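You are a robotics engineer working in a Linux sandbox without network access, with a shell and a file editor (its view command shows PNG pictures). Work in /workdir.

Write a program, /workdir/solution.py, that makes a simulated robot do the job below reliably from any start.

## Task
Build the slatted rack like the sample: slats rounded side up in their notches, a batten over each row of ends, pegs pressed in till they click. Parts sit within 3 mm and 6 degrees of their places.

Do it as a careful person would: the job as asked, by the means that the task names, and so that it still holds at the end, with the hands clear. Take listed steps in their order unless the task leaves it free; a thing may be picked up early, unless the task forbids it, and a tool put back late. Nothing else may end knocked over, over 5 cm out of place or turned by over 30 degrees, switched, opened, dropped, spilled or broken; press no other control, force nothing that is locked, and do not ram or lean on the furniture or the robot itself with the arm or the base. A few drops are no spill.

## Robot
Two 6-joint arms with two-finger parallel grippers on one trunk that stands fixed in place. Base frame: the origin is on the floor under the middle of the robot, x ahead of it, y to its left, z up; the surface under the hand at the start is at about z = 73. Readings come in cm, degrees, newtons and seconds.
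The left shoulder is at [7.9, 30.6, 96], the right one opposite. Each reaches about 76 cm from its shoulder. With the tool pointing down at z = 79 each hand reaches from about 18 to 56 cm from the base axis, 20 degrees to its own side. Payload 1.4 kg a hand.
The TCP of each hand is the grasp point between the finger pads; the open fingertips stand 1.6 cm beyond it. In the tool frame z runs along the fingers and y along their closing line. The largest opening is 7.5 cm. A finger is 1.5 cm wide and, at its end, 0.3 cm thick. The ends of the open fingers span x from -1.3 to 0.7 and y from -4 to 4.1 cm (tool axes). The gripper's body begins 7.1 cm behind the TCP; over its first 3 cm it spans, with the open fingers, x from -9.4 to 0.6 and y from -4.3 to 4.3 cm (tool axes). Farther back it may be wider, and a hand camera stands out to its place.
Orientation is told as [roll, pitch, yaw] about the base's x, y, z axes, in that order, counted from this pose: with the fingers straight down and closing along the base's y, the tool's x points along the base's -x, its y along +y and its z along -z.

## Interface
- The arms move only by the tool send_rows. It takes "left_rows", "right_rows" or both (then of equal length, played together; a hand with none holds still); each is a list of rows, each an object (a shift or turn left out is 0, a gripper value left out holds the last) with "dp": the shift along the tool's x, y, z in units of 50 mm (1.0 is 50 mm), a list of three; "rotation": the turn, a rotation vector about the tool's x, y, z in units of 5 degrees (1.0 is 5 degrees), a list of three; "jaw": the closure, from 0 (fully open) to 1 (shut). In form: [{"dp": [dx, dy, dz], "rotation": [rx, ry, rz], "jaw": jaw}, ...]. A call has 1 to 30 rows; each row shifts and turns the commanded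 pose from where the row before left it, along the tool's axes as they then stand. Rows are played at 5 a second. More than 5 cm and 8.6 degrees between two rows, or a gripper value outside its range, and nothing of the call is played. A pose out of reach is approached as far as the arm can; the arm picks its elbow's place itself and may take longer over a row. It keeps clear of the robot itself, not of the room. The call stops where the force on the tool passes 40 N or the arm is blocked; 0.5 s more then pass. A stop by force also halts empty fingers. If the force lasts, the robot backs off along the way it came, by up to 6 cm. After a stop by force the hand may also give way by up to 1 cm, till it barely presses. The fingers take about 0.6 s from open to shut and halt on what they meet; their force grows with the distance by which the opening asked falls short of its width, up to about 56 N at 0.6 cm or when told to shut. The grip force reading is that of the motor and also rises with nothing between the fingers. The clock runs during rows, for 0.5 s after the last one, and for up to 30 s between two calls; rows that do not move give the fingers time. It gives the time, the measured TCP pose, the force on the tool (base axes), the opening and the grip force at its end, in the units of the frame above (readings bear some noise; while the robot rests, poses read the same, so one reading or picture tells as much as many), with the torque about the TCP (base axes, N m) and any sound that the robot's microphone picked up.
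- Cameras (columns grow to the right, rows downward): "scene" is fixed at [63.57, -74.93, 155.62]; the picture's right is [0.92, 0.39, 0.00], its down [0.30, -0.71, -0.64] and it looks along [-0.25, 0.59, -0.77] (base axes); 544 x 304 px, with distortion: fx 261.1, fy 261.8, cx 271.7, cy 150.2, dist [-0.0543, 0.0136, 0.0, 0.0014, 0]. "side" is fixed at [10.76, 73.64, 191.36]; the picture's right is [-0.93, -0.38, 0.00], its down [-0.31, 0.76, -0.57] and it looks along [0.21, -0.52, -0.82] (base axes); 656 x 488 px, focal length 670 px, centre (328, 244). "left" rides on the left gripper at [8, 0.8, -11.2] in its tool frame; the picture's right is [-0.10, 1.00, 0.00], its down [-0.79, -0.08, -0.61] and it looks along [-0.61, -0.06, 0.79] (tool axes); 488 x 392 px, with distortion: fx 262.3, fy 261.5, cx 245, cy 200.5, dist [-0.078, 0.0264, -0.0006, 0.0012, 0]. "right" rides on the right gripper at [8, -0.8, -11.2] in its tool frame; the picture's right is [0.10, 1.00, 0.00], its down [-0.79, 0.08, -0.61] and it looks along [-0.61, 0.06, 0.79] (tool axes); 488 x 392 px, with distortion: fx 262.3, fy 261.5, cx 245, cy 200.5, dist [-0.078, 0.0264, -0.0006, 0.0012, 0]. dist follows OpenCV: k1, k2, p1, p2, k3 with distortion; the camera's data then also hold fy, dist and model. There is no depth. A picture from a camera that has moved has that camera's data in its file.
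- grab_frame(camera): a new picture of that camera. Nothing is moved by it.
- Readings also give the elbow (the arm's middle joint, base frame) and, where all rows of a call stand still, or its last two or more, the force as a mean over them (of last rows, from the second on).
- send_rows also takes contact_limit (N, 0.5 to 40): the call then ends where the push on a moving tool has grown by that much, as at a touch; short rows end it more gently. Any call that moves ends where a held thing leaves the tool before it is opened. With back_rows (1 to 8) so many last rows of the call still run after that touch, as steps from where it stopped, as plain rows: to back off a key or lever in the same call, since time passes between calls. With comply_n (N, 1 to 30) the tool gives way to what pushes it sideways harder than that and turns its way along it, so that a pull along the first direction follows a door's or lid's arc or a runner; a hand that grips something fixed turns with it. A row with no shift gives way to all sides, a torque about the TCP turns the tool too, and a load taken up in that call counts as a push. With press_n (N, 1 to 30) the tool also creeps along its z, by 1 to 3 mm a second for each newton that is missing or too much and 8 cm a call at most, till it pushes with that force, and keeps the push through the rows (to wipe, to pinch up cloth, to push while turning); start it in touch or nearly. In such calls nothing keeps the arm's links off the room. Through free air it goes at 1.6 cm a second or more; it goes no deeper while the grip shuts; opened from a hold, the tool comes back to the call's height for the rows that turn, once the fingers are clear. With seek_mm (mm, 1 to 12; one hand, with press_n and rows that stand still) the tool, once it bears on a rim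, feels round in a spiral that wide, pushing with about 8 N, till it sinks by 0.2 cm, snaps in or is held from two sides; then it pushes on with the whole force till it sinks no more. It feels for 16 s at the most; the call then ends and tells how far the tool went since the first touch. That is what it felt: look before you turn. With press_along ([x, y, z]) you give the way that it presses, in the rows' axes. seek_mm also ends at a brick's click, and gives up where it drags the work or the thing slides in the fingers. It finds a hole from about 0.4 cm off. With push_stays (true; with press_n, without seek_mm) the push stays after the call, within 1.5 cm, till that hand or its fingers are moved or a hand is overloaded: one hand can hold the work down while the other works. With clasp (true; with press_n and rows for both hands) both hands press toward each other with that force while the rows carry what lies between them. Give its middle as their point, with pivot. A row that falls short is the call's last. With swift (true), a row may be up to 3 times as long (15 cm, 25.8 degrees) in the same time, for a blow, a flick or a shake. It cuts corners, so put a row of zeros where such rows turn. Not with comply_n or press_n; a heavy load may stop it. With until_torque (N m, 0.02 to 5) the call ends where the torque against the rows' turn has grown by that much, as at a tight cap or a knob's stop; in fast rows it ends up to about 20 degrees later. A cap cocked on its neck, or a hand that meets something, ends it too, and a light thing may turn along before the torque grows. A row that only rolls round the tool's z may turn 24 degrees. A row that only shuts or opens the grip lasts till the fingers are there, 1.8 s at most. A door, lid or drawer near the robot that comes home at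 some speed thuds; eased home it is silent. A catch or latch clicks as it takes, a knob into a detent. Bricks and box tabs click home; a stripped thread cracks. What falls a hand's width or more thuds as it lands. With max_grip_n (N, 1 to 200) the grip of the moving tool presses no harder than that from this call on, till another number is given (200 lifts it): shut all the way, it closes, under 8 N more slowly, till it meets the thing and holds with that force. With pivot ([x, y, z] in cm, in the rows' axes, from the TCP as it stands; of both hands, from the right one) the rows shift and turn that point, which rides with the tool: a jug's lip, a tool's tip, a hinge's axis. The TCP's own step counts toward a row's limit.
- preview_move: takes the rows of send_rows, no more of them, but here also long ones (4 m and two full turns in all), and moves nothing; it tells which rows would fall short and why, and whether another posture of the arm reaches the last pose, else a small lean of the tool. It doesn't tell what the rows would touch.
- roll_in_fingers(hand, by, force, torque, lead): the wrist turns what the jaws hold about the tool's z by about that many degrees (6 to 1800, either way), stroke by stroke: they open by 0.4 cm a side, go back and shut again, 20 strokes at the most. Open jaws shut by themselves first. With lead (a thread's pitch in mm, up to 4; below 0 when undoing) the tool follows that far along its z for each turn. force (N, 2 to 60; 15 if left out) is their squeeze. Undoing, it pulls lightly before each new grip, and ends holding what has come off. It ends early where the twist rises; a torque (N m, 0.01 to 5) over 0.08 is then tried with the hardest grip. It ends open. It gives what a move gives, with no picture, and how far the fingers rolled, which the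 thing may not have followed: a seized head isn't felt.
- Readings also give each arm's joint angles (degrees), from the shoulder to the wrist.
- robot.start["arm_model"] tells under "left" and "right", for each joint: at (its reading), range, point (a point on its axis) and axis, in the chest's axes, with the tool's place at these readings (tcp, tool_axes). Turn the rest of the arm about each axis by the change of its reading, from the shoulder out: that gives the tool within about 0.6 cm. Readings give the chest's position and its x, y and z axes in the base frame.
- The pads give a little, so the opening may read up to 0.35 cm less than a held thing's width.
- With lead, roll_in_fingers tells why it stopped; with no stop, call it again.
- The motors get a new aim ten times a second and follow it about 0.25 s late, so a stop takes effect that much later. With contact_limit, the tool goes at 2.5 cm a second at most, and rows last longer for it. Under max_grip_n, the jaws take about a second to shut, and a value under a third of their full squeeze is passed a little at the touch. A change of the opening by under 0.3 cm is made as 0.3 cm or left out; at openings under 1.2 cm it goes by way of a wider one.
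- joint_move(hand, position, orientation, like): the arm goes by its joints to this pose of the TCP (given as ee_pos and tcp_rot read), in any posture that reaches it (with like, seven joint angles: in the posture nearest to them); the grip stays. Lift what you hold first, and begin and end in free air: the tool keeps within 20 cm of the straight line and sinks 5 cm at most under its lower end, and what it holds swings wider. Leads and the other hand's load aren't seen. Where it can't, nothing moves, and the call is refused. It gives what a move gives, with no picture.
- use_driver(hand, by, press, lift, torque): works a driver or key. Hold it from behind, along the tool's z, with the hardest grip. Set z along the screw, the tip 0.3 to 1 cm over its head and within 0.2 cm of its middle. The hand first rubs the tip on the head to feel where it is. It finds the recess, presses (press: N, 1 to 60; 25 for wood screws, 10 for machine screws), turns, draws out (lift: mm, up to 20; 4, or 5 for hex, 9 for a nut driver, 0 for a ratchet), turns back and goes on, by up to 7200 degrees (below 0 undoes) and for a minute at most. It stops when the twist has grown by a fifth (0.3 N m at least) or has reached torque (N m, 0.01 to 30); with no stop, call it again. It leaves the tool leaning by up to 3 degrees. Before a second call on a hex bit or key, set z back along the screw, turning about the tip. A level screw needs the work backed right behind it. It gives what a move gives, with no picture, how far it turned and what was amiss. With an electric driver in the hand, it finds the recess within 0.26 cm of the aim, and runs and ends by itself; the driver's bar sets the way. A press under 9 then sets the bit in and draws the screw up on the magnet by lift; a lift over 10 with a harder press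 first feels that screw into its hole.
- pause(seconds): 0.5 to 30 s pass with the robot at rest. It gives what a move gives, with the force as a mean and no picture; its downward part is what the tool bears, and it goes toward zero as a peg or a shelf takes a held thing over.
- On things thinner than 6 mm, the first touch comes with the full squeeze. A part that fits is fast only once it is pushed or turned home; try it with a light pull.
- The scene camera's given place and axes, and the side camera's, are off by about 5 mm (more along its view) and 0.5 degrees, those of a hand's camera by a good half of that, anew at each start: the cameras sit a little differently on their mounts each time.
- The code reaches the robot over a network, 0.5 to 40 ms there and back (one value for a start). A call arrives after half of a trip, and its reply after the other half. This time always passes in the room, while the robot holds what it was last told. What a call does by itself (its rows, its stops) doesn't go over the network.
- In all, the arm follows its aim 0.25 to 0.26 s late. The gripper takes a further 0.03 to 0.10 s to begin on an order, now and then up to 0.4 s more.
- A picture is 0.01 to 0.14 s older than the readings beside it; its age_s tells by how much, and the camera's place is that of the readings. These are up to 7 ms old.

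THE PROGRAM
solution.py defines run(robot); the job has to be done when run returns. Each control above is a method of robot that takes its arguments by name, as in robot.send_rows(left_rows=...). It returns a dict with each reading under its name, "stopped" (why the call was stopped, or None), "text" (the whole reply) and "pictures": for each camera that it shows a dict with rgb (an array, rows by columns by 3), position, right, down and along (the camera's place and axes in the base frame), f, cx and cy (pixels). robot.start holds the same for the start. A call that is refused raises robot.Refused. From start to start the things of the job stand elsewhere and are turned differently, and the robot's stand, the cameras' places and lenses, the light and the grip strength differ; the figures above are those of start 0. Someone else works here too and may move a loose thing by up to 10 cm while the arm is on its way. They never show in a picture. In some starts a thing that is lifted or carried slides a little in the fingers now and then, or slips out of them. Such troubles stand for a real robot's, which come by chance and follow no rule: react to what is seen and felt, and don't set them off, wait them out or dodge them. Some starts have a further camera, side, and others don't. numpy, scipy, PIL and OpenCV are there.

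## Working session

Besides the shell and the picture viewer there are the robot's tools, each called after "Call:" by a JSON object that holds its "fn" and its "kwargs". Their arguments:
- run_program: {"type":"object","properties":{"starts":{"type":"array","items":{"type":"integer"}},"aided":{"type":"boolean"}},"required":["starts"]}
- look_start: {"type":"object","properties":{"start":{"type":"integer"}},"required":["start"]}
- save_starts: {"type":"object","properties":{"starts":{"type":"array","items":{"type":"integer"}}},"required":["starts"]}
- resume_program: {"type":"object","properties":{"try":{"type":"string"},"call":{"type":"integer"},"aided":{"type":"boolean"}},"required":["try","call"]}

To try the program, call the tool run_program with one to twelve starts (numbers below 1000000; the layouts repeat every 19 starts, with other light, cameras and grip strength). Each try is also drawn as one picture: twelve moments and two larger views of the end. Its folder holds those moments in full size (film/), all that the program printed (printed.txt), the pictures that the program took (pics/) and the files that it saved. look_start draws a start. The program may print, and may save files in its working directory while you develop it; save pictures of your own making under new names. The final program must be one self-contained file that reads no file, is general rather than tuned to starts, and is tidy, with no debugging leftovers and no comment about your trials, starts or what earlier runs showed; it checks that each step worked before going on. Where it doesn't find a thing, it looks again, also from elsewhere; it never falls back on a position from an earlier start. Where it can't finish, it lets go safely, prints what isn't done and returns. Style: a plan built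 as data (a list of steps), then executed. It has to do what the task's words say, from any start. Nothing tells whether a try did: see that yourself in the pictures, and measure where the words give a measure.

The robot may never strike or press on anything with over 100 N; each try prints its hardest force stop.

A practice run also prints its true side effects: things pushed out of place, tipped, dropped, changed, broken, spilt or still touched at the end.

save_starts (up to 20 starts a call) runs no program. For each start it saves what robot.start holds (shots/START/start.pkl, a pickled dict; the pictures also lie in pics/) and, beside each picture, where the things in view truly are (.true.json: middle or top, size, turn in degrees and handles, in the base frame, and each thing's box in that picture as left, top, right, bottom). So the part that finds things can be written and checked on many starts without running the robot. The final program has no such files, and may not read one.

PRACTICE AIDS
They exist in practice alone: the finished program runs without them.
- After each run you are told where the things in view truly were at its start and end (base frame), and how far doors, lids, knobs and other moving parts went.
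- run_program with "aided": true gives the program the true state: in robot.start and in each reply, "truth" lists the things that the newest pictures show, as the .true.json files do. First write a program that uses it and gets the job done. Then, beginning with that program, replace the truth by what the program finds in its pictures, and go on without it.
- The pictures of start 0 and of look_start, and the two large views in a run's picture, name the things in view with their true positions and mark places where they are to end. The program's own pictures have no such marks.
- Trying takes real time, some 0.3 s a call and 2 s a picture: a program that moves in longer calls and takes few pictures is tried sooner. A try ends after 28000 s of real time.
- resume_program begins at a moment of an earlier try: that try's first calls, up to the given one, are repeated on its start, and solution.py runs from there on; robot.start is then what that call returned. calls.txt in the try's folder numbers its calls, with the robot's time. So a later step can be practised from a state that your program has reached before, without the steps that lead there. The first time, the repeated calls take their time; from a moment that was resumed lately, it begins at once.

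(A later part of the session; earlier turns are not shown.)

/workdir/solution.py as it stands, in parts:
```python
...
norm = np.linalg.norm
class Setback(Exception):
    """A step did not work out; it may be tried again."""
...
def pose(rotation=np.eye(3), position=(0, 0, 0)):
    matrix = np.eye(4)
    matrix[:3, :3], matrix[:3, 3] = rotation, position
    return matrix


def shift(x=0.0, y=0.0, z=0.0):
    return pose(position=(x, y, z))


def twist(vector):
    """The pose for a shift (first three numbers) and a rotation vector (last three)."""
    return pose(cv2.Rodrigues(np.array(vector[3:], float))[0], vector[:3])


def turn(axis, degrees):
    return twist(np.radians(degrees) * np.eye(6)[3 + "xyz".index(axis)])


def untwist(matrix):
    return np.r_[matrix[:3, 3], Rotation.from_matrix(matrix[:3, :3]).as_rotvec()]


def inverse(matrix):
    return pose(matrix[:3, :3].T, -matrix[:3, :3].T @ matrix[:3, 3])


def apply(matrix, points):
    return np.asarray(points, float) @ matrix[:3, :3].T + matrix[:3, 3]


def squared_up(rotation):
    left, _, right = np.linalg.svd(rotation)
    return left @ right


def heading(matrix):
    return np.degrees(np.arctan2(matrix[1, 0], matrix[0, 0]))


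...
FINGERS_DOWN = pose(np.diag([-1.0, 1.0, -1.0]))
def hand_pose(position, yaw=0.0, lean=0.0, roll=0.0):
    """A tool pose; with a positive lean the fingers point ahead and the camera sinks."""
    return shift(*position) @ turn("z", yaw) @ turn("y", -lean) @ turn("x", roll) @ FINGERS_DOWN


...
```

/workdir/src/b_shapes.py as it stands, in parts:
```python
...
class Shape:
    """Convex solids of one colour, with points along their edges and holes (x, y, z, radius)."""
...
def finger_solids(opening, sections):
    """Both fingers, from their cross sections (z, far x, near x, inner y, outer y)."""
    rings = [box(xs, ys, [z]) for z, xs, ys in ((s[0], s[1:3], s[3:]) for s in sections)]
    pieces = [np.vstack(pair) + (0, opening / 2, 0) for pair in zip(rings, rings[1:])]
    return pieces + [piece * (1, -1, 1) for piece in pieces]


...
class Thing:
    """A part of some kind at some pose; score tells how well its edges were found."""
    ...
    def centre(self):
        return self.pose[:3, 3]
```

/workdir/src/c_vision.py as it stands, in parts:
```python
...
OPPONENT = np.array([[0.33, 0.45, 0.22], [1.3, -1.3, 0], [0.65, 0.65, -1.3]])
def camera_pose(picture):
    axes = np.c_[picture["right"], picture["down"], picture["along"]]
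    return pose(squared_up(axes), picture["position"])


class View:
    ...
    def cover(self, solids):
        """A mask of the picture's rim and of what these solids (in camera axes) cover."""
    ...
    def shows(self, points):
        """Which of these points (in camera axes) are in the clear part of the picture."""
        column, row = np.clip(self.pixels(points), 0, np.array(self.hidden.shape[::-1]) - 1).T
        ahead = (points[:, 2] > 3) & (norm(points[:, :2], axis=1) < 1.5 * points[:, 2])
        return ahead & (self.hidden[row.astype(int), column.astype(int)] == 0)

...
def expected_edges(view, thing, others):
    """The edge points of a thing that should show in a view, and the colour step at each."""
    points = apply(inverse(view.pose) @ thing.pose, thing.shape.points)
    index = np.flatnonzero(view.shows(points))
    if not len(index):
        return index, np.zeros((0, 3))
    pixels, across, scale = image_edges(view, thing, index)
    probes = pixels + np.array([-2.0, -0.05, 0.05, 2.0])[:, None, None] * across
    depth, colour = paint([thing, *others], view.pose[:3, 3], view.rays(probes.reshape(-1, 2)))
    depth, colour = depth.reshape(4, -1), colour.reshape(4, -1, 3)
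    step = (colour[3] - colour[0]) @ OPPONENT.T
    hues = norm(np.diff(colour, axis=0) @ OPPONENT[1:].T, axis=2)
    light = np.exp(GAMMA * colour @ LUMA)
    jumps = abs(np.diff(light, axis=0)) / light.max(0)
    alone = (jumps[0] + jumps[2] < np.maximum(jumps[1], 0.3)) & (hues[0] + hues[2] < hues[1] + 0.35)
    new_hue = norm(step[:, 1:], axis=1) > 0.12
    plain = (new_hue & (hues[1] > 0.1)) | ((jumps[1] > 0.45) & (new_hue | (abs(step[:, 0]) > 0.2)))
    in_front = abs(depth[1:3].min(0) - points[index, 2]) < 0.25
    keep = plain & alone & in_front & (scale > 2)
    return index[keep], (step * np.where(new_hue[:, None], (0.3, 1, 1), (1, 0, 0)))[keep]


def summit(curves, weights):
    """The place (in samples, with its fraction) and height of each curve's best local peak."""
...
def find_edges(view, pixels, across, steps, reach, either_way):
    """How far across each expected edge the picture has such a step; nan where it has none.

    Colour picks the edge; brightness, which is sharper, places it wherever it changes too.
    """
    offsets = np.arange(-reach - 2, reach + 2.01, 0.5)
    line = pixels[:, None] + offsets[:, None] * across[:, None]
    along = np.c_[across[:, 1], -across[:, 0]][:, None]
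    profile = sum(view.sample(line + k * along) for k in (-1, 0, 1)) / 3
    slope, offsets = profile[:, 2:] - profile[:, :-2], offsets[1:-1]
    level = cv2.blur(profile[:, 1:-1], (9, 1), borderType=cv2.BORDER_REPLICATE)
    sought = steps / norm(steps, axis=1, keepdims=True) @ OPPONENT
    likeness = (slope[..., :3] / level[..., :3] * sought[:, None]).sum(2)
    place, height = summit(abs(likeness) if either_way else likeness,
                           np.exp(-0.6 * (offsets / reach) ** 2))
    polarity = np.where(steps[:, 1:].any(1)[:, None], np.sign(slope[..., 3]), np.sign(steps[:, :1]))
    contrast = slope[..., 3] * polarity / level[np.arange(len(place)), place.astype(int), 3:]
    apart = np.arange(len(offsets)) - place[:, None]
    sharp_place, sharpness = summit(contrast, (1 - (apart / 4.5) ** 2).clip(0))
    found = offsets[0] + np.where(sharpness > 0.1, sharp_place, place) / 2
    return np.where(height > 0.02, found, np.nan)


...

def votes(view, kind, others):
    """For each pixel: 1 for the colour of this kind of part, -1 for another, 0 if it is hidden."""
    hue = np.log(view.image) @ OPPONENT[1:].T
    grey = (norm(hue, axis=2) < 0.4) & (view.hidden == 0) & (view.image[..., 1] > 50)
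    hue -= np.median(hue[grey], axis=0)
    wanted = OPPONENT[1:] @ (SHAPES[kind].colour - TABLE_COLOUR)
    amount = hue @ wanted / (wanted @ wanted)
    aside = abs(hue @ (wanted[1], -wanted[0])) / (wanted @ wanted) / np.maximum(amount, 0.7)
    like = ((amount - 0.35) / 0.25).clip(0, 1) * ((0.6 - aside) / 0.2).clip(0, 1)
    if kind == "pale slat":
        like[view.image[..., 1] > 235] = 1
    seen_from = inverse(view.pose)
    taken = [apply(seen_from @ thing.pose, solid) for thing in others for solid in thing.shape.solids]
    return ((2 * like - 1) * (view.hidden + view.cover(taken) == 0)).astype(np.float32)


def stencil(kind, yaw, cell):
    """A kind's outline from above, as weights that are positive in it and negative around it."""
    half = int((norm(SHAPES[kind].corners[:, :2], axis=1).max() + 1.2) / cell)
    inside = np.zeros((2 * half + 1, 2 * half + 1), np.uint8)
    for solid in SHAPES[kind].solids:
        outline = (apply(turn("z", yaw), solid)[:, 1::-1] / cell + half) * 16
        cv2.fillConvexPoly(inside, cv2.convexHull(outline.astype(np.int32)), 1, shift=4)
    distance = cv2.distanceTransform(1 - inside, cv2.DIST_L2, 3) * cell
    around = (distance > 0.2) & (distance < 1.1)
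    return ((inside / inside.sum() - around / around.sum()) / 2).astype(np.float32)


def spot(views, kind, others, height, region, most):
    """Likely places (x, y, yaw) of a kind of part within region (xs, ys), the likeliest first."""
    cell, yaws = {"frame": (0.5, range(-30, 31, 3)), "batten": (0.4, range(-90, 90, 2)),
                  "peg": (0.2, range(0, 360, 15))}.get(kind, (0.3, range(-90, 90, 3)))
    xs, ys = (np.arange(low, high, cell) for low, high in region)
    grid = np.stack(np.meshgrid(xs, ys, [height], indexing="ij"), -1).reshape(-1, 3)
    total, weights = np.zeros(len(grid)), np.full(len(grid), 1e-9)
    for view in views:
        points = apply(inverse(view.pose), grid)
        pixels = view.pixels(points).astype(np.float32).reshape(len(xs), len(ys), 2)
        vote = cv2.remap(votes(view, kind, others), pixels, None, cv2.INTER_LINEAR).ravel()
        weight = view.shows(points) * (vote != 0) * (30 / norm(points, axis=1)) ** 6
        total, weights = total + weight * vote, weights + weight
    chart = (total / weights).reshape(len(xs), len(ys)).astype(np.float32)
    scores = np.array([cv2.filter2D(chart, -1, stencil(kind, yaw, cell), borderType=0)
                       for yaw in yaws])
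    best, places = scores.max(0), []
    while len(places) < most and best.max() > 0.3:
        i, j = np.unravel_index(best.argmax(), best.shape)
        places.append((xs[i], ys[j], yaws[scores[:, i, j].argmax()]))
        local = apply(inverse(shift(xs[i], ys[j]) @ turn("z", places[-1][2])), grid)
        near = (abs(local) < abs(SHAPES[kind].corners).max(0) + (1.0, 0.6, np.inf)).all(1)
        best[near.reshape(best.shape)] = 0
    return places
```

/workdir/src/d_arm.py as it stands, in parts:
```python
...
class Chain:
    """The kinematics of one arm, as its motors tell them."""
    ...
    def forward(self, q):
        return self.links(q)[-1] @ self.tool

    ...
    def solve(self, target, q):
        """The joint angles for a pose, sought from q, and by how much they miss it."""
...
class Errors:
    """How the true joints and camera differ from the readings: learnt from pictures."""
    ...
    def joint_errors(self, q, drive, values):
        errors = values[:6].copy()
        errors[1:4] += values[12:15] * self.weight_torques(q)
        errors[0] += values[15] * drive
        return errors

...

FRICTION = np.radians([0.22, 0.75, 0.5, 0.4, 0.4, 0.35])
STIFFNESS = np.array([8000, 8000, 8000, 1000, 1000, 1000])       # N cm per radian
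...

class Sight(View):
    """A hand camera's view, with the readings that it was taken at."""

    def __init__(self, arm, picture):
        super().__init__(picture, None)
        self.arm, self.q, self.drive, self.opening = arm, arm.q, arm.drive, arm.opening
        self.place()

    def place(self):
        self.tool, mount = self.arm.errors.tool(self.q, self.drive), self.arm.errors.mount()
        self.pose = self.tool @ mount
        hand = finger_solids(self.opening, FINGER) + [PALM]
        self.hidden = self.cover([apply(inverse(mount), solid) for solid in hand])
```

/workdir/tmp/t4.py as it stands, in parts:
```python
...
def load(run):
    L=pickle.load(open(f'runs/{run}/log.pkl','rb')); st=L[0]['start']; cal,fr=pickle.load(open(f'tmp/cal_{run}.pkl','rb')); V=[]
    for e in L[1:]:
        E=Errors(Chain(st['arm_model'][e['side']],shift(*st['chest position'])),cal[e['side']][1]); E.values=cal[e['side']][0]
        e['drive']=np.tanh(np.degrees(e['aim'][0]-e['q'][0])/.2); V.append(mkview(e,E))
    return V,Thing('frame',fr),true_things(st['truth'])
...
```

View /workdir/tmp/a.png

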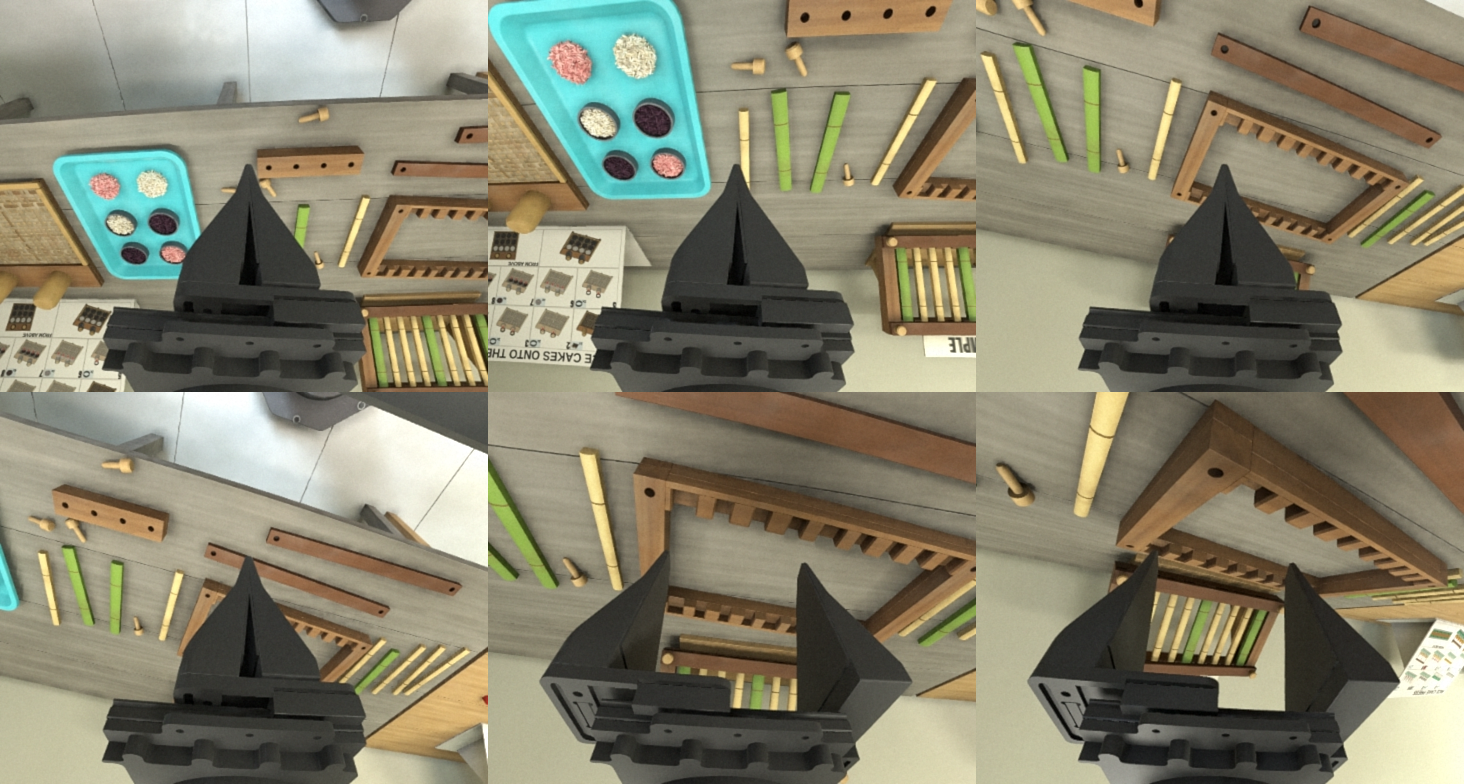

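```bash
cd /workdir && python - <<'EOF'
s=open('src/d_arm.py').read()
i=s.index('FRICTION = np.radians')
s=s[:i]+'''FRICTION = np.radians([0.25, 0.75, 0.55, 0.42, 0.42, 0.38])
STIFFNESS = np.array([8000, 8000, 8000, 1000, 1000, 1000])       # N cm per radian
BRISK, EASY, SLOW = 1.0, 0.5, 0.12


def apart(one, other, points):
    """How far the points of a body lie apart, at the most, between two of its poses."""
    return norm(apply(one, points) - apply(other, points), axis=1).max()


class Arm:
    """One arm: its readings (q), its commanded joint angles (aim) and what it holds (load)."""

    def __init__(self, robot, side):
        start = robot.start
        self.robot, self.side, self.sign = robot, side, 1 if side == "left" else -1
        chest = pose(squared_up(np.array(start["chest axes"]).T), start["chest position"])
        self.chain = Chain(start["arm_model"][side], chest)
        self.q, self.drive = self.chain.home, 0.0
        self.read(start)
        mount = inverse(self.chain.forward(self.q)) @ camera_pose(start["pictures"][side])
        self.errors = Errors(self.chain, mount)
        self.aim, self.lead, self.load = None, np.array([-FRICTION, FRICTION]), None

    def read(self, reply):
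        angles = Rotation.from_euler("xyz", reply[f"{self.side}_tcp_rot"], degrees=True)
        self.note_tool(pose(angles.as_matrix(), reply[f"{self.side}_ee_pos"]) @ FINGERS_DOWN)
        self.opening, self.reply = reply[f"{self.side}_opening"], reply

    def note_tool(self, tool):
        """Takes a reading of the tool; drive tells on which side the first joint's play lies."""
        last, self.q = self.q, self.chain.solve(tool, self.q)[0]
        self.drive = np.clip(self.drive + (self.q[0] - last[0]) / -Errors.USUAL[15], -1, 1)

    @property
    def tool(self):
        return self.errors.tool(self.q, self.drive)

    def joints_for(self, target):
        """The readings at which the tool is truly at a pose, or None if it is out of reach."""
        offset = apply(target, (-4.4, 0, -16.6)) - self.chain.points[0]
        bearing = np.arctan2(offset[1], offset[0])
        ahead = target @ FINGERS_DOWN
        roll = (bearing - np.arctan2(-ahead[0, 1], ahead[1, 1]) + np.pi) % (2 * np.pi) - np.pi
        if norm(offset[:2]) > 62 or abs(roll) > 2.4:
            return None
        q, miss = self.chain.solve(target, np.array([bearing, 0.5, 1.6, 0.8, np.pi / 2, roll]))
        q = q - self.errors.joint_errors(q, 0, self.errors.values)
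        return q if miss < 0.02 and self.slack(q) > 0 else None

    def slack(self, q):
        """How many degrees the joints are from their limits and the elbow from being straight."""
        low, high = self.chain.limits
        return np.degrees(min(*(q - low), *(high - q), (q[2] - 0.27) / 2)) - 3

    def send(self, rows, **options):
        self.read(self.robot.send_rows(**{f"{self.side}_rows": rows}, **options))
        if self.reply["stopped"] or "out of reach" in self.reply["text"]:
            self.aim = None
            raise Setback(f"{self.side} arm stopped: {self.reply['stopped'] or 'out of reach'}")

    def play(self, aims, pace, opening=None):
        """Takes the command through these joint angles, easing into and out of each."""
        rows, limits = [], np.array([4, 0.14]) * pace
        for last, aim in zip([self.aim, *aims], aims):
            for count in itertools.count(1):
                shares = (1 - np.cos(np.linspace(0, np.pi, count + 1))) / 2
                poses = [self.chain.forward(last + (aim - last) * share) for share in shares]
                steps = np.array([untwist(inverse(a) @ b) for a, b in zip(poses, poses[1:])])
                if (norm(steps.reshape(-1, 2, 3), axis=2) < limits).all():
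                    break
            rows += [{"dp": list(s[:3] / 5), "rotation": list(np.degrees(s[3:]) / 5)} for s in steps]
        if opening is not None:
            rows[0]["jaw"] = 1 - opening / FULL_OPENING
        self.aim = aims[-1]
        for i in range(0, len(rows), 30):
            self.send(rows[i:i + 30])

    def reach(self, goals, pace, opening=None, touching=False):
        """Leads the joints to these goals in turn, commanding them beyond by what friction holds.

        What they then still lack teaches the lead for next time, unless the hand touches a thing.
        """
        play = self.errors.values[15] * np.eye(6)[0]
        aims, last, drive = [], self.q, self.drive
        for goal in goals:
            way = np.clip((goal - last - play * drive) / 0.001, -1, 1)
            drive += abs(way[0]) * (np.sign(way[0]) - drive)
            lead = self.lead.mean(0) + way * (self.lead[1] - self.lead[0]) / 2
            aims += [last + lead, goal - play * drive + lead]
            last = goal - play * drive
        self.play(aims, pace, opening)
        if not touching:
            lack = np.clip(last - self.q, -0.01, 0.01)
            self.lead += lack * (0.45 + 0.15 * np.array([-way, way]))

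    def move(self, targets, pace=SLOW, **options):
        """Moves the tool through poses that lie a few centimetres apart at the most."""
        goals = [self.joints_for(target) for target in targets]
        if any(goal is None for goal in goals):
            raise Setback(f"the {self.side} arm does not reach")
        self.reach(goals, pace, **options)

    def settle(self, target, points, tolerance):
        """Moves on to a pose till these points (in tool axes) read within the tolerance."""
        for _ in range(4):
            if apart(self.tool, target, points) > tolerance:
                self.move([target])

    def grip(self, opening, **options):
        still = {"dp": [0, 0, 0]}
        self.send([{**still, "jaw": 1 - opening / FULL_OPENING}, still, still], **options)

    def go_by_joints(self, tool):
        """Moves through free air to a pose as it reads, after which the command is known."""
        angles = Rotation.from_matrix((tool @ FINGERS_DOWN)[:3, :3]).as_euler("xyz", degrees=True)
        self.read(self.robot.joint_move(hand=self.side, position=list(tool[:3, 3]),
                                        orientation=list(angles),
                                        like=self.reply[f"{self.side}_joint angles"]))
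        self.aim = self.chain.solve(tool, self.q)[0]

    def look(self):
        picture = self.robot.grab_frame(camera=self.side)["pictures"][self.side]
        self.note_tool(camera_pose(picture) @ inverse(self.errors.given_mount))
        return Sight(self, picture)


'''+s[s.index('class Sight(View)'):]
open('src/d_arm.py','w').write(s)

s=open('src/c_vision.py').read()
old=s[s.index('def votes(view'):s.index('def stencil(')]
new='''def hues(view):
    """Each pixel's hue, counted from that of the bare table."""
    hue = np.log(view.image) @ OPPONENT[1:].T
    grey = (norm(hue, axis=2) < 0.4) & (view.hidden == 0) & (view.image[..., 1] > 50)
    return hue - np.median(hue[grey], axis=0)


def likeness(view, kind):
    """For each pixel: from 1 for the colour of this kind of part to -1 for another."""
    hue, wanted = hues(view), OPPONENT[1:] @ (SHAPES[kind].colour - TABLE_COLOUR)
    amount = hue @ wanted / (wanted @ wanted)
    aside = abs(hue @ (wanted[1], -wanted[0])) / (wanted @ wanted) / np.maximum(amount, 0.7)
    like = ((amount - 0.35) / 0.25).clip(0, 1) * ((0.6 - aside) / 0.2).clip(0, 1)
    if kind == "pale slat":
        like[view.image[..., 1] > 235] = 1
    return 2 * like - 1


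def floor_grid(region, cell, height):
    xs, ys = (np.arange(low, high, cell) for low, high in region)
    return np.stack(np.meshgrid(xs, ys, [height], indexing="ij"), -1)[:, :, 0]


def chart(view, values, grid, others):
    """Per-pixel values laid out on a grid of points; 0 where these are hidden or out of view."""
    seen_from = inverse(view.pose)
    taken = [apply(seen_from @ thing.pose, solid) for thing in others for solid in thing.shape.solids]
    values = (values * (view.hidden + view.cover(taken) == 0)).astype(np.float32)
    points = apply(seen_from, grid.reshape(-1, 3))
    pixels = view.pixels(points).astype(np.float32).reshape(*grid.shape[:2], 2)
    return cv2.remap(values, pixels, None, cv2.INTER_LINEAR) * view.shows(points).reshape(grid.shape[:2])


'''
s=s.replace(old,new).replace("    hues = norm(np.diff","    tints = norm(np.diff").replace("(hues[0] + hues[2] < hues[1] + 0.35)","(tints[0] + tints[2] < tints[1] + 0.35)").replace("(hues[1] > 0.1)","(tints[1] > 0.1)")
s=s.replace("    likeness = (slope","    match = (slope").replace("summit(abs(likeness) if either_way else likeness,\n                           np.exp(","summit(abs(match) if either_way else match, np.exp(")
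old=s[s.index('def spot(views'):]
new='''def spot(views, kind, others, height, region, most):
    """Likely places of a kind of part within region (xs, ys), as (x, y, yaw, likelihood)."""
    cell, yaws = {"frame": (0.5, range(-45, 46, 3)), "batten": (0.4, range(-90, 90, 2)),
                  "peg": (0.2, range(0, 360, 15))}.get(kind, (0.3, range(-90, 90, 3)))
    grid = floor_grid(region, cell, height)
    votes = np.array([chart(view, likeness(view, kind), grid, others) for view in views])
    weights = [(30 / norm(grid - view.pose[:3, 3], axis=2)) ** 6 for view in views] * (votes != 0)
    votes = ((votes * weights).sum(0) / (weights.sum(0) + 1e-9)).astype(np.float32)
    scores = np.array([cv2.filter2D(votes, -1, stencil(kind, yaw, cell), borderType=0) for yaw in yaws])
    best, places = scores.max(0), []
    while len(places) < most and best.max() > 0.3:
        i, j = np.unravel_index(best.argmax(), best.shape)
        x, y, yaw = *grid[i, j, :2], yaws[scores[:, i, j].argmax()]
        places.append((x, y, yaw, best[i, j]))
        local = apply(inverse(shift(x, y) @ turn("z", yaw)), grid)
        best[(abs(local) < abs(SHAPES[kind].corners).max(0) + (1.0, 0.6, np.inf)).all(2)] = 0
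    return places


'''
s=s.replace(old,new)
open('src/c_vision.py','w').write(s)
EOF
cat > src/e_bench.py <<'EOF'
# ---------------------------------------------------------------- the bench

class Place:
    """Where a part belongs, in the frame's axes."""

    def __init__(self, name, kind, where):
        self.name, self.kind, self.pose = name, kind, where


SLAT_PLACES = [Place(f"slat {i + 1} from the right", kind, shift(0, y, NOTCH_FLOOR))
               for i, (kind, y) in enumerate(zip(PATTERN, NOTCH_Y))]
ROWS, SIDES = {"far": HOLE_X, "near": -HOLE_X}, {"right": -HOLE_Y, "left": HOLE_Y}
BATTEN_PLACES = [Place(f"{row} batten", "batten", shift(x, 0, FRAME_TOP) @ turn("z", 90))
                 for row, x in ROWS.items()]
PEG_PLACES = [Place(f"{row} {side} peg", "peg",
                    shift(x, y, FRAME_TOP + BATTEN_TOP + PEG_HEAD) @ turn("y", 90))
              for row, x in ROWS.items() for side, y in SIDES.items()]
PLACES = SLAT_PLACES + BATTEN_PLACES + PEG_PLACES

TABLE_GUESS, WORK_AREA, CLUTTER_CELL, CLUTTER_HEIGHT = 73.0, ((12, 85), (-70, 70)), 0.5, 4.0
FRAME_BARS = [((x, -17.6, 0), (x + 2.8, 17.6, FRAME_TOP)) for x in (-10, 7.2)]
FRAME_BARS += [((-10, y, 0), (10, y + 2.6, FRAME_TOP)) for y in (-17.6, 15)]
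SAMPLE = [((x, -21, 0), (35, 21, top)) for x, top in ((11.5, 7), (15, 13), (19, 25))]


def skin(low, high, gap=1.6):
    """Points all over the faces of a box."""
    points = box(*(np.linspace(a, b, int((b - a) / gap) + 2) for a, b in zip(low, high)))
    return points[(np.isclose(points, low) | np.isclose(points, high)).any(1)]


HAND_BODY = np.vstack([skin((-9.4, -4.4, -13), (0.6, 4.4, -7)), skin((-9, -3.5, -27), (0, 3.5, -13), 4),
                       skin((7, -2.2, -13.1), (9.8, 2.2, -10.3)), skin((1, -1, -13), (6, 1, -11))])
ONE_FINGER = Shape(finger_solids(0, FINGER)[:len(FINGER) - 1], (1, 1, 1), gap=0.6)


def finger_points(opening):
    points = np.vstack([ONE_FINGER.points, ONE_FINGER.corners]) + (0, opening / 2, 0)
    return np.vstack([points, points * (1, -1, 1)])


class Room:
    """The obstacles on the bench as they stand now, but for those that are meant to be touched."""

    def __init__(self, bench, without=()):
        boxes = [(bench.frame.pose, *bounds) for bounds in FRAME_BARS + SAMPLE]
        boxes += [(thing.pose, thing.shape.corners.min(0), thing.shape.corners.max(0))
                  for thing in bench.things(without) if thing.kind != "frame"]
        poses, lows, highs = map(np.array, zip(*boxes))
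        self.inverses = np.array([inverse(where) for where in poses])
        self.middles, self.halves = (highs + lows)[:, None] / 2, (highs - lows)[:, None] / 2
        self.table, self.clutter = bench.table, bench.clutter

    def clearance(self, points, table=True):
        """How far the nearest of these points is from an obstacle."""
        local = points @ self.inverses[:, :3, :3].transpose(0, 2, 1) + self.inverses[:, None, :3, 3]
        beyond = abs(local - self.middles) - self.halves
        boxes = (norm(beyond.clip(0), axis=2) + beyond.max(2).clip(None, 0)).min()
        cells = ((points[:, :2] - np.min(WORK_AREA, 1)) / CLUTTER_CELL).round().astype(int)
        heights = points[:, 2] - self.table
        clutter = np.hypot(self.clutter[tuple(cells.clip(0, np.array(self.clutter.shape) - 1).T)],
                           (heights - CLUTTER_HEIGHT).clip(0)).min()
        return min(boxes, clutter, heights.min() if table else np.inf)

    def gap(self, tool, opening, load=None):
        """The clearance of a hand with what it holds."""
        points = finger_points(opening)
        if load:
            points = np.vstack([points, apply(load.pose, load.shape.points[::4])])
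        return min(self.clearance(apply(tool, points)), self.clearance(apply(tool, HAND_BODY)) - 0.3)


class Bench:
    """All that is known of the work: the frame, the parts built into it and the loose ones."""

    def __init__(self, robot):
        self.arms = [Arm(robot, "right"), Arm(robot, "left")]
        self.frame, self.built, self.loose = None, {}, []
        self.table, self.outline, self.clutter = TABLE_GUESS, None, None

    def things(self, without=()):
        built = [Thing(place.kind, self.frame.pose @ where)
                 for place, where in self.built.items() if place not in without]
        return [thing for thing in (self.frame, *built, *self.loose) if thing and thing not in without]

    def lying(self, kind, x, y, yaw):
        """A thing of this kind as it would lie on the table."""
        rest = shift(z=0.96) @ turn("y", 6) if kind == "peg" else np.eye(4)
        return Thing(kind, shift(x, y, self.table) @ turn("z", yaw) @ rest)


# ---------------------------------------------------------------- getting about

MARGIN = 1.5


def parked(arm):
    return hand_pose((28, 36 * arm.sign, 100))


def route(room, arm, start, end, opening, detours=5):
    """Joint angles that lead from start to end, with detours over whatever is in the way."""
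    def gap(q):
        return room.gap(arm.errors.tool(q), opening, arm.load)

    path = np.linspace(start, end, 3 + int(abs(end - start).max() / 0.04))
    gaps = np.array([gap(q) for q in path])
    if gaps.min() > min(MARGIN, gaps[0], gaps[-1]) - 0.3:
        return [end]
    tool = arm.errors.tool(path[gaps.argmin()])
    inward = np.r_[arm.chain.points[0, :2] - tool[:2, 3], 0]
    for length, share in itertools.product((2, 4, 6, 9, 12, 16, 20) if detours else (), (0, 0.5, 1)):
        via = arm.joints_for(shift(*length * (share * inward / norm(inward) + (0, 0, 1))) @ tool)
        if via is not None and gap(via) > MARGIN + 1:
            return (route(room, arm, start, via, opening, detours - 1)
                    + route(room, arm, via, end, opening, detours - 1))
    raise Setback(f"no free way for the {arm.side} arm")


def travel(bench, arm, target, opening=None):
    """Takes an arm to a pose in free air, after parking the other one."""
    for other in bench.arms:
        if other is not arm and norm(other.tool[:3, 3] - parked(other)[:3, 3]) > 8:
            way = route(Room(bench), other, other.q, other.joints_for(parked(other)), other.opening)
            other.reach(way, BRISK)
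    goal = arm.joints_for(target)
    if goal is None:
        raise Setback(f"the {arm.side} arm does not reach")
    way = route(Room(bench), arm, arm.q, goal, max(arm.opening, opening or 0))
    arm.reach(way, EASY if arm.load else BRISK, opening)


# ---------------------------------------------------------------- taking stock

LOOKOUTS = [[((26, 40, 100), 10, 0), ((42, 44, 98), 10, 12), ((40, 14, 98), -10, 12), ((26, 12, 100), -10, 0)],
            [((24, 52, 97), 35, 8), ((40, 30, 100), 0, 15), ((36, 2, 99), -30, 15), ((20, 22, 97), -25, 0)]]
GAUGING = [((-12, 8, 13), 0, 15), ((-10, 14, 10), -25, 45), ((-8, 16, 13), -70, 15), ((-6, 20, 17), -35, 5)]
FIT_FLOOR = np.r_[[0.03] * 3, np.radians([0.12] * 3)]


def sided(arm, position, yaw, lean):
    """A pose that is given for the left hand, mirrored for the right one."""
    return hand_pose(np.multiply(position, (1, arm.sign, 1)), yaw * arm.sign, lean)


def look_around(bench, lookouts):
    sights = []
    for arm in bench.arms:
        for lookout in lookouts:
            arm.reach([arm.joints_for(sided(arm, *lookout))], BRISK, opening=0)
            sights.append(arm.look())
        arm.reach([arm.joints_for(parked(arm))], BRISK)
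    return sights


def weigh(sight, seen, floor):
    """A sighting for the calibration: the thing's pose in camera axes and the weights of it."""
    spread = np.linalg.inv(seen.certainty + 1e-6 * np.eye(6)) + np.diag(floor ** 2)
    return sight, seen.kind, inverse(sight.pose) @ seen.pose, np.linalg.cholesky(np.linalg.inv(spread)).T


def calibrate(bench, sightings):
    """Finds the errors of the arms, and the frame's pose, with which all sightings agree."""
    start = shift(*bench.frame.centre[:2], TABLE_GUESS) @ turn("z", heading(bench.frame.pose))

    def unpack(x):
        values = Errors.USUAL + x[4:].reshape(2, -1) * Errors.DOUBT
        return dict(zip(bench.arms, values)), start @ twist([*x[:3], 0, 0, x[3]])

    def misfit(x):
        values, frame = unpack(x)
        parts = [x[2:3], x[4:]]
        for sight, kind, seen, weights in sightings:
            errors, own = sight.arm.errors, values[sight.arm]
            thing = inverse(errors.tool(sight.q, sight.drive, own)) @ frame if kind == "frame" else np.eye(4)
            parts.append(weights @ untwist(inverse(errors.mount(own) @ seen) @ thing))
        return np.concatenate(parts)

    guess = [(arm.errors.values - Errors.USUAL) / Errors.DOUBT for arm in bench.arms]
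    best = least_squares(misfit, np.r_[np.zeros(4), np.ravel(guess)], loss="soft_l1", f_scale=2.5, max_nfev=8)
    values, bench.frame.pose = unpack(best.x)
    bench.table = bench.frame.centre[2]
    for arm in bench.arms:
        arm.errors.values = values[arm]


def find_frame(bench, sights):
    """Looks for the frame in each sight by itself; gives the sightings."""
    sightings, best = [], 0
    for sight in sights:
        for x, y, yaw, _ in spot([sight], "frame", [], bench.table + 2.5, ((30, 75), (-30, 30)), 1):
            guess = bench.lying("frame", x, y, yaw)
            seen = fit([sight], guess, [], (1, 1, 1, 3, 3, 3), 10)
            if seen.score > 0.5:
                sightings.append(weigh(sight, seen, FIT_FLOOR))
            if seen.score > max(best, 0.5):
                bench.frame, best = seen, seen.score
    if not sightings:
        raise Setback("the frame is not to be seen")
    return sightings


def gauge_arms(bench, sightings):
    """Calibrates both arms from close looks at the frame and at their own fingertips."""
    calibrate(bench, sightings)
    for arm in bench.arms:
        for spot_near_frame in GAUGING:
            target = shift(*bench.frame.centre) @ sided(arm, *spot_near_frame)
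            if arm.joints_for(target) is None or Room(bench).gap(target, FULL_OPENING) < 3:
                continue
            travel(bench, arm, target, FULL_OPENING)
            sight = arm.look()
            frame = fit([sight], bench.frame, [], (1, 1, 1, 3, 3, 3), 14)
            sight.hidden = sight.cover([])
            tips = fit([sight], Thing("fingertips", sight.tool), [], (0.3, 0.3, 0.3, 0.4, 0.4, 0.4), 14)
            sightings += [weigh(sight, seen, FIT_FLOOR * looseness)
                          for seen, looseness in ((frame, 1), (tips, 2)) if seen.score > 0.55]
            calibrate(bench, sightings)
        if sum(sight.arm is arm and kind == "frame" for sight, kind, *_ in sightings) < 3:
            raise Setback(f"the {arm.side} camera sees too little of the frame")


def best_fit(sights, thing, others, doubt, reach):
    """A thing as it is fitted in the better of the two sights that show it best."""
    def merit(sight):
        corners = apply(inverse(sight.pose) @ thing.pose, thing.shape.corners)
        return sight.shows(corners).mean() ** 3 / norm(corners.mean(0))

    fits = [fit([sight], thing, others, doubt, reach) for sight in sorted(sights, key=merit)[-2:]]
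    return max(fits, key=lambda seen: seen.score)


def lying_doubt(kind, slip):
    """How far a thing on the table may be from where it is thought to be."""
    return slip, slip, 0.3, 0.7, 6 if kind == "peg" else 0.7, 10 * slip


def list_loose_parts(bench, sights):
    bench.loose = []
    for kind in ("batten", "green slat", "pale slat", "peg"):
        wanted = sum(place.kind == kind and place not in bench.built for place in PLACES)
        found = []
        for x, y, yaw, likelihood in spot(sights, kind, bench.things(), bench.table + 0.8, WORK_AREA, 2 * wanted):
            seen = best_fit(sights, bench.lying(kind, x, y, yaw), bench.things(), lying_doubt(kind, 1), 7)
            found.append((likelihood * (0.5 + seen.score), seen))
            note("spotted", kind=kind, x=x, y=y, yaw=yaw, likelihood=likelihood, score=seen.score)
        found.sort(key=lambda entry: -entry[0])
        bench.loose += [seen for merit, seen in found[:wanted] if merit > 0.5]


def chart_clutter(bench, sights):
    """Maps how far each spot of the table is from anything coloured that is not a known part."""
    grid = floor_grid(WORK_AREA, CLUTTER_CELL, bench.table + 1.5)
    charts = np.array([chart(sight, norm(hues(sight), axis=2) - 0.45, grid, bench.things()) for sight in sights])
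    coloured = ((charts > 0).sum(0) > 2 * (charts < 0).sum(0)).astype(np.uint8)
    coloured = cv2.morphologyEx(coloured, cv2.MORPH_OPEN, np.ones((4, 4), np.uint8))
    bench.clutter = cv2.distanceTransform(1 - coloured, cv2.DIST_L2, 3) * CLUTTER_CELL


def take_stock(bench, wanted=PLACES):
    """Looks the table over, from other places too if need be, till the wanted parts are found."""
    sights = []
    for lookouts in LOOKOUTS:
        sights += look_around(bench, lookouts)
        if bench.outline is None:
            bench.clutter = np.full((1, 1), np.inf)
            gauge_arms(bench, find_frame(bench, sights))
            for sight in sights:
                sight.place()
        list_loose_parts(bench, sights)
        chart_clutter(bench, sights)
        if bench.outline is None:
            corners = np.vstack([apply(thing.pose, thing.shape.corners) for thing in bench.things()])
            bench.outline = ConvexHull(corners[:, :2]).equations
        if len(bench.loose) + len(bench.built) == len(PLACES):
            return


EOF
cat > src/f_steps.py <<'EOF'
# ---------------------------------------------------------------- taking and putting down

HOVER, SPARE, TIPS = 4.5, 1.3, np.array([(0, 0, 1.6), (3, 0, 1.6), (0, 3, 1.6)])
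GRIPS = {"slat": [(offset, lean, abs(offset + 4) + abs(lean - 22) / 5)
                  for offset in (-4, -5.5, -7) for lean in (12, 22, 32, 42, 50)],
         "batten": [(offset, lean, abs(offset + 10.5) + abs(lean - 20) / 10)
                    for offset in (-10.5, -12.5) for lean in (10, 20, 30, 40)],
         "peg": [(0, lean, abs(lean + 39) / 10) for lean in (-39, -30, -15, 0, 20)]}


def above(where, height=HOVER):
    return shift(z=height) @ where


def grips(thing):
    """Tool poses (in the thing's axes) with which to take it off the table, and their costs."""
    bottom = apply(thing.pose, thing.shape.corners)[:, 2].min()
    options = []
    for (offset, lean, cost), flip in itertools.product(GRIPS[thing.kind.split()[-1]], (0, 180)):
        tool = hand_pose((0, 0, 0), heading(thing.pose) + flip, lean)
        tips = apply(tool, ONE_FINGER.corners)
        pad = apply(tool, (-0.2, 0, 0.9))
        tool[:3, 3] = apply(thing.pose @ turn("z", flip), (offset, 0, 0)) - pad
        tool[2, 3] = bottom + 0.1 - tips[:, 2].min()
        options.append((inverse(thing.pose) @ tool, cost))
    return options


def strain(arm, room, tool, opening):
    """How awkward a pose is for an arm; infinite if the arm cannot get there."""
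    q = arm.joints_for(tool)
    if q is None or arm.joints_for(above(tool)) is None:
        return np.inf
    gap = room.clearance(apply(tool, HAND_BODY))
    if opening is not None:
        gap = min(gap, 0.3 + room.clearance(apply(tool, finger_points(opening)), table=False))
    return np.inf if gap < 0.4 else max(0, 10 - arm.slack(q)) + 3 * max(0, 1 - gap)


def ways_to_take(bench, thing, room):
    options = [(cost + strain(arm, room, thing.pose @ grip, WIDTH[thing.kind] + SPARE), arm, grip)
               for grip, cost in grips(thing) for arm in bench.arms]
    return sorted((option for option in options if option[0] < np.inf), key=lambda option: option[0])


def see_loose(bench, arm, thing, slip):
    """Looks at a loose thing and notes where it lies."""
    sight = arm.look()
    others = bench.things([thing])
    seen = fit([sight], thing, others, lying_doubt(thing.kind, slip), 20 if slip > 0.3 else 7)
    if seen.score < 0.4:
        bench.loose.remove(thing)
        raise Setback(f"the {thing.kind} is not where it was")
    thing.pose = seen.pose


def pick(bench, arm, thing, grip):
    width = WIDTH[thing.kind]
    travel(bench, arm, above(thing.pose @ grip), width + SPARE)
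    see_loose(bench, arm, thing, 0.7)
    arm.move([above(thing.pose @ grip, 2.2)], EASY)
    see_loose(bench, arm, thing, 0.3)
    arm.settle(above(thing.pose @ grip, 0.5), TIPS, 0.2)
    arm.move([thing.pose @ grip], touching=True)
    arm.grip(0)
    bench.loose.remove(thing)
    if not width - 0.5 < arm.opening < width + 0.2:
        arm.grip(width + SPARE)
        arm.move([above(arm.tool)], EASY)
        raise Setback(f"the fingers missed the {thing.kind}")
    held = inverse(arm.tool) @ thing.pose
    held[1] = 0, np.sign(held[1, 1]), 0, 0
    arm.load = Thing(thing.kind, pose(squared_up(held[:3, :3]), held[:3, 3]))
    arm.move([above(arm.tool, 1), above(arm.tool)], 0.3)
    see_load(bench, arm, arm.look())


def see_load(bench, arm, sight):
    """Notes how the load lies in the fingers."""
    held = Thing(arm.load.kind, sight.tool @ arm.load.pose)
    seen = fit([sight], held, bench.things(), (0.4, 0.1, 0.3, 1, 3, 0.7), 10)
    if seen.score < 0.3:
        raise Setback(f"the {held.kind} is not to be seen in the fingers")
    arm.load.pose = inverse(sight.tool) @ seen.pose


def see_frame(bench, sight, others):
    seen = fit([sight], bench.frame, bench.things([bench.frame]) + others, (0.4, 0.4, 0.25, 0.5, 0.5, 1), 10)
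    if seen.score < 0.3:
        raise Setback("the frame is not where it was")
    bench.frame.pose = seen.pose


def watch(bench, arm):
    """Looks at the frame and the load together; gives the load's pose in the frame's axes."""
    sight = arm.look()
    see_frame(bench, sight, [Thing(arm.load.kind, sight.tool @ arm.load.pose)])
    see_load(bench, arm, sight)
    return inverse(bench.frame.pose) @ sight.tool @ arm.load.pose


def holding_at(bench, arm, where):
    """The tool's pose when its load is at a pose in the frame's axes."""
    return bench.frame.pose @ where @ inverse(arm.load.pose)


def steer(bench, arm, where, points, tolerance):
    """Brings these points of the load to where they belong, by eye."""
    for _ in range(4):
        now = watch(bench, arm)
        note("steer", miss=apply(now, points) - apply(where, points))
        if apart(now, where, points) < tolerance:
            return
        arm.settle(holding_at(bench, arm, where), apply(arm.load.pose, points), 0.7 * tolerance)


def fetch(bench, place, seats):
    """Takes a loose part with a grip with which one of the seats is in reach."""
    for thing in sorted((t for t in bench.loose if t.kind == place.kind), key=lambda t: t.centre[1]):
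        room = Room(bench, [thing])
        options = [(cost + strain(arm, room, bench.frame.pose @ seat @ grip, None), arm, grip, seat)
                   for cost, arm, grip in ways_to_take(bench, thing, room) for seat in seats]
        cost, arm, grip, seat = min(options, key=lambda option: option[0], default=[np.inf] * 4)
        if cost < np.inf:
            note("fetch", side=arm.side, cost=cost, grip=grip)
            pick(bench, arm, thing, grip)
            return arm, seat
    raise Setback(f"no {place.kind} is in reach")


# ---------------------------------------------------------------- the slats

SLAT_ENDS = box((-SLAT_HALF, SLAT_HALF), [0], [0])


def seat_slat(bench, place):
    arm, seat = fetch(bench, place, [place.pose, place.pose @ turn("z", 180)])
    depth = FRAME_TOP - NOTCH_FLOOR
    travel(bench, arm, holding_at(bench, arm, above(seat, depth + 1.8)))
    for attempt in range(6):
        steer(bench, arm, above(seat, depth + 0.4), SLAT_ENDS, 0.15)
        arm.move([holding_at(bench, arm, above(seat, 0.4))], touching=True)
        now = watch(bench, arm)
        miss = apply(now, SLAT_ENDS) - apply(seat, SLAT_ENDS)
        note("peck", miss=miss)
        if miss[:, 2].max() < depth - 0.35:
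            break
        arm.move([holding_at(bench, arm, above(seat, depth + 0.4))])
    else:
        raise Setback("the slat does not go into its notches")
    arm.move([holding_at(bench, arm, seat)], touching=True)
    arm.grip(WIDTH[place.kind] + 0.5)
    arm.load = None
    arm.move([above(arm.tool, 1.5), above(arm.tool)], 0.3, touching=True)
    bench.built[place] = place.pose


EOF
cat > src/x_dev.py <<'EOF'
import pickle, time, traceback
LOG, SHOTS = [], [0]
def note(tag, **kw):
    LOG.append(dict(tag=tag, shot=SHOTS[0], **kw))
def dump():
    pickle.dump(LOG, open('log.pkl', 'wb'))
_look, _fit, _send, _reach = Arm.look, fit, Arm.send, Arm.reach
def look(self):
    s = _look(self); SHOTS[0] += 1; s.number = SHOTS[0]
    note('look', side=self.side, q=s.q, drive=s.drive, opening=s.opening, truth=self.reply.get('truth'))
    return s
def fit(views, thing, others, doubt, reach):
    seen = _fit(views, thing, others, doubt, reach); v = views[0]
    note('fit', number=v.number, side=v.arm.side, view=v.pose, mount=v.arm.errors.mount(), opening=v.opening, kind=thing.kind, guess=thing.pose, pose=seen.pose,
         score=seen.score, certainty=seen.certainty, others=[(o.kind, o.pose) for o in others], doubt=doubt, reach=reach)
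    return seen
def send(self, rows, **options):
    try: _send(self, rows, **options)
    finally:
        r = self.reply; text = [l for l in r['text'].split('\n') if not l.startswith(('left', 'right', 'chest', 'clock'))]
        note('send', side=self.side, rows=len(rows), clock=r['clock'], q=self.q, aim=self.aim, tool=self.tool, opening=self.opening, force=r[self.side + '_ft_force'], text=text, truth=r.get('truth'))
def reach(self, goals, pace, opening=None, touching=False):
    q0 = self.q; _reach(self, goals, pace, opening, touching)
    note('reach', side=self.side, q0=q0, goal=goals[-1], q=self.q, drive=self.drive, lead=self.lead.copy(), pace=pace, touching=touching, miss=self.tool[:3, 3] - self.errors.tool(goals[-1])[:3, 3])
Arm.look, Arm.send, Arm.reach = look, send, reach
def run(robot):
    note('start', start=robot.start)
    try: main(robot)
    except Exception: print(traceback.format_exc()[-1500:])
    finally: dump()
EOF
cat > exp7.py <<'EOF'
def main(robot):
    bench = Bench(robot)
    for arm in bench.arms: arm.go_by_joints(parked(arm))
    take_stock(bench)
    note('stock', table=bench.table, clutter=bench.clutter, things=[(t.kind, t.pose) for t in bench.things()], errors=[a.errors.values for a in bench.arms])
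    print('loose', len(bench.loose))
    for place in SLAT_PLACES:
        note('place', name=place.name)
        seat_slat(bench, place)
        print(place.name, 'ok', SHOTS[0])
EOF
cat src/[a-x]_*.py exp7.py > solution.py && python -c "import solution"
```

```text
(no output)
```

Call:
{"fn": "run_program", "kwargs": {"starts": [0], "aided": true}}

```text
start 0: the program ran to its end; ended at 122 s after 83 calls; force stops 0; side effects: sl slat8 is still touched; picture: runs/009_start0/film.png
truly, at the start (base frame, cm): notched rack frame middle [50.8, -6.6, 74.5], turned -88.0 degrees; wide green slat middle [51.6, 21.9, 73.6], turned -88.0 degrees; narrow pale slat middle [45.5, 35.6, 73.6], turned -96.0 degrees; narrow pale slat middle [33.8, 22.1, 73.6], turned -41.0 degrees; narrow pale slat middle [54.7, 30.7, 73.6], turned -87.0 degrees; wide green slat middle [60.2, -40.8, 73.6], turned 99.0 degrees; narrow pale slat middle [52.8, 15.2, 73.6], turned -84.0 degrees; narrow pale slat middle [47.3, -27.0, 73.6], turned -89.0 degrees; narrow pale slat middle [57.1, -31.0, 73.6], turned -92.0 degrees; wide green slat middle [46.0, -50.6, 73.6], turned 100.0 degrees; dark batten middle [31.0, -5.0, 73.5], turned -90.0 degrees; dark batten middle [35.4, -5.4, 73.5], turned -89.0 degrees; wooden peg middle [44.2, -43.2, 73.9], turned -57.0 degrees; wooden peg middle [26.2, -9.4, 73.9], turned 102.0 degrees; wooden peg middle [25.9, -20.8, 73.7], turned 167.0 degrees; wooden peg middle [41.1, -35.1, 73.7], turned 52.0 degrees
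truly, at the end (base frame, cm): notched rack frame middle [50.8, -6.6, 74.5], turned -88.0 degrees; wide green slat middle [51.6, 21.9, 73.6], turned -88.0 degrees; narrow pale slat middle [45.5, 35.6, 73.6], turned -96.0 degrees; narrow pale slat middle [33.8, 22.1, 73.6], turned -41.0 degrees; narrow pale slat middle [54.7, 30.7, 73.6], turned -87.0 degrees; wide green slat middle [60.2, -40.8, 73.6], turned 99.0 degrees; narrow pale slat middle [52.8, 15.2, 73.6], turned -84.0 degrees; narrow pale slat middle [47.3, -27.0, 73.6], turned -89.0 degrees; narrow pale slat middle [57.1, -31.0, 73.6], turned -92.0 degrees; wide green slat middle [51.2, -20.0, 76.6], turned 92.0 degrees; dark batten middle [31.0, -5.0, 73.5], turned -90.0 degrees; dark batten middle [35.4, -5.4, 73.5], turned -89.0 degrees; wooden peg middle [44.2, -43.2, 73.9], turned -57.0 degrees; wooden peg middle [26.2, -9.4, 73.9], turned 102.0 degrees; wooden peg middle [25.9, -20.8, 73.7], turned 167.0 degrees; wooden peg middle [41.1, -35.1, 73.7], turned 52.0 degrees
loose 15
Traceback (most recent call last):
  File "solution.py", line 1136, in run
    try: main(robot)
         ~~~~^^^^^^^
  File "solution.py", line 1147, in main
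    seat_slat(bench, place)
    ~~~~~~~~~^^^^^^^^^^^^^^
  File "solution.py", line 1092, in seat_slat
    steer(bench, arm, above(seat, depth + 0.4), SLAT_ENDS, 0.15)
    ~~~~~^^^^^^^^^^^^^^^^^^^^^^^^^^^^^^^^^^^^^^^^^^^^^^^^^^^^^^^
  File "solution.py", line 1061, in steer
    now = watch(bench, arm)
  File "solution.py", line 1048, in watch
    see_frame(bench, sight, [Thing(arm.load.kind, sight.tool @ arm.load.pose)])
    ~~~~~~~~~^^^^^^^^^^^^^^^^^^^^^^^^^^^^^^^^^^^^^^^^^^^^^^^^^^^^^^^^^^^^^^^^^^
  File "solution.py", line 1041, in see_frame
    raise Setback("the frame is not where it was")
<run_path>.Setback: the frame is not where it was
```

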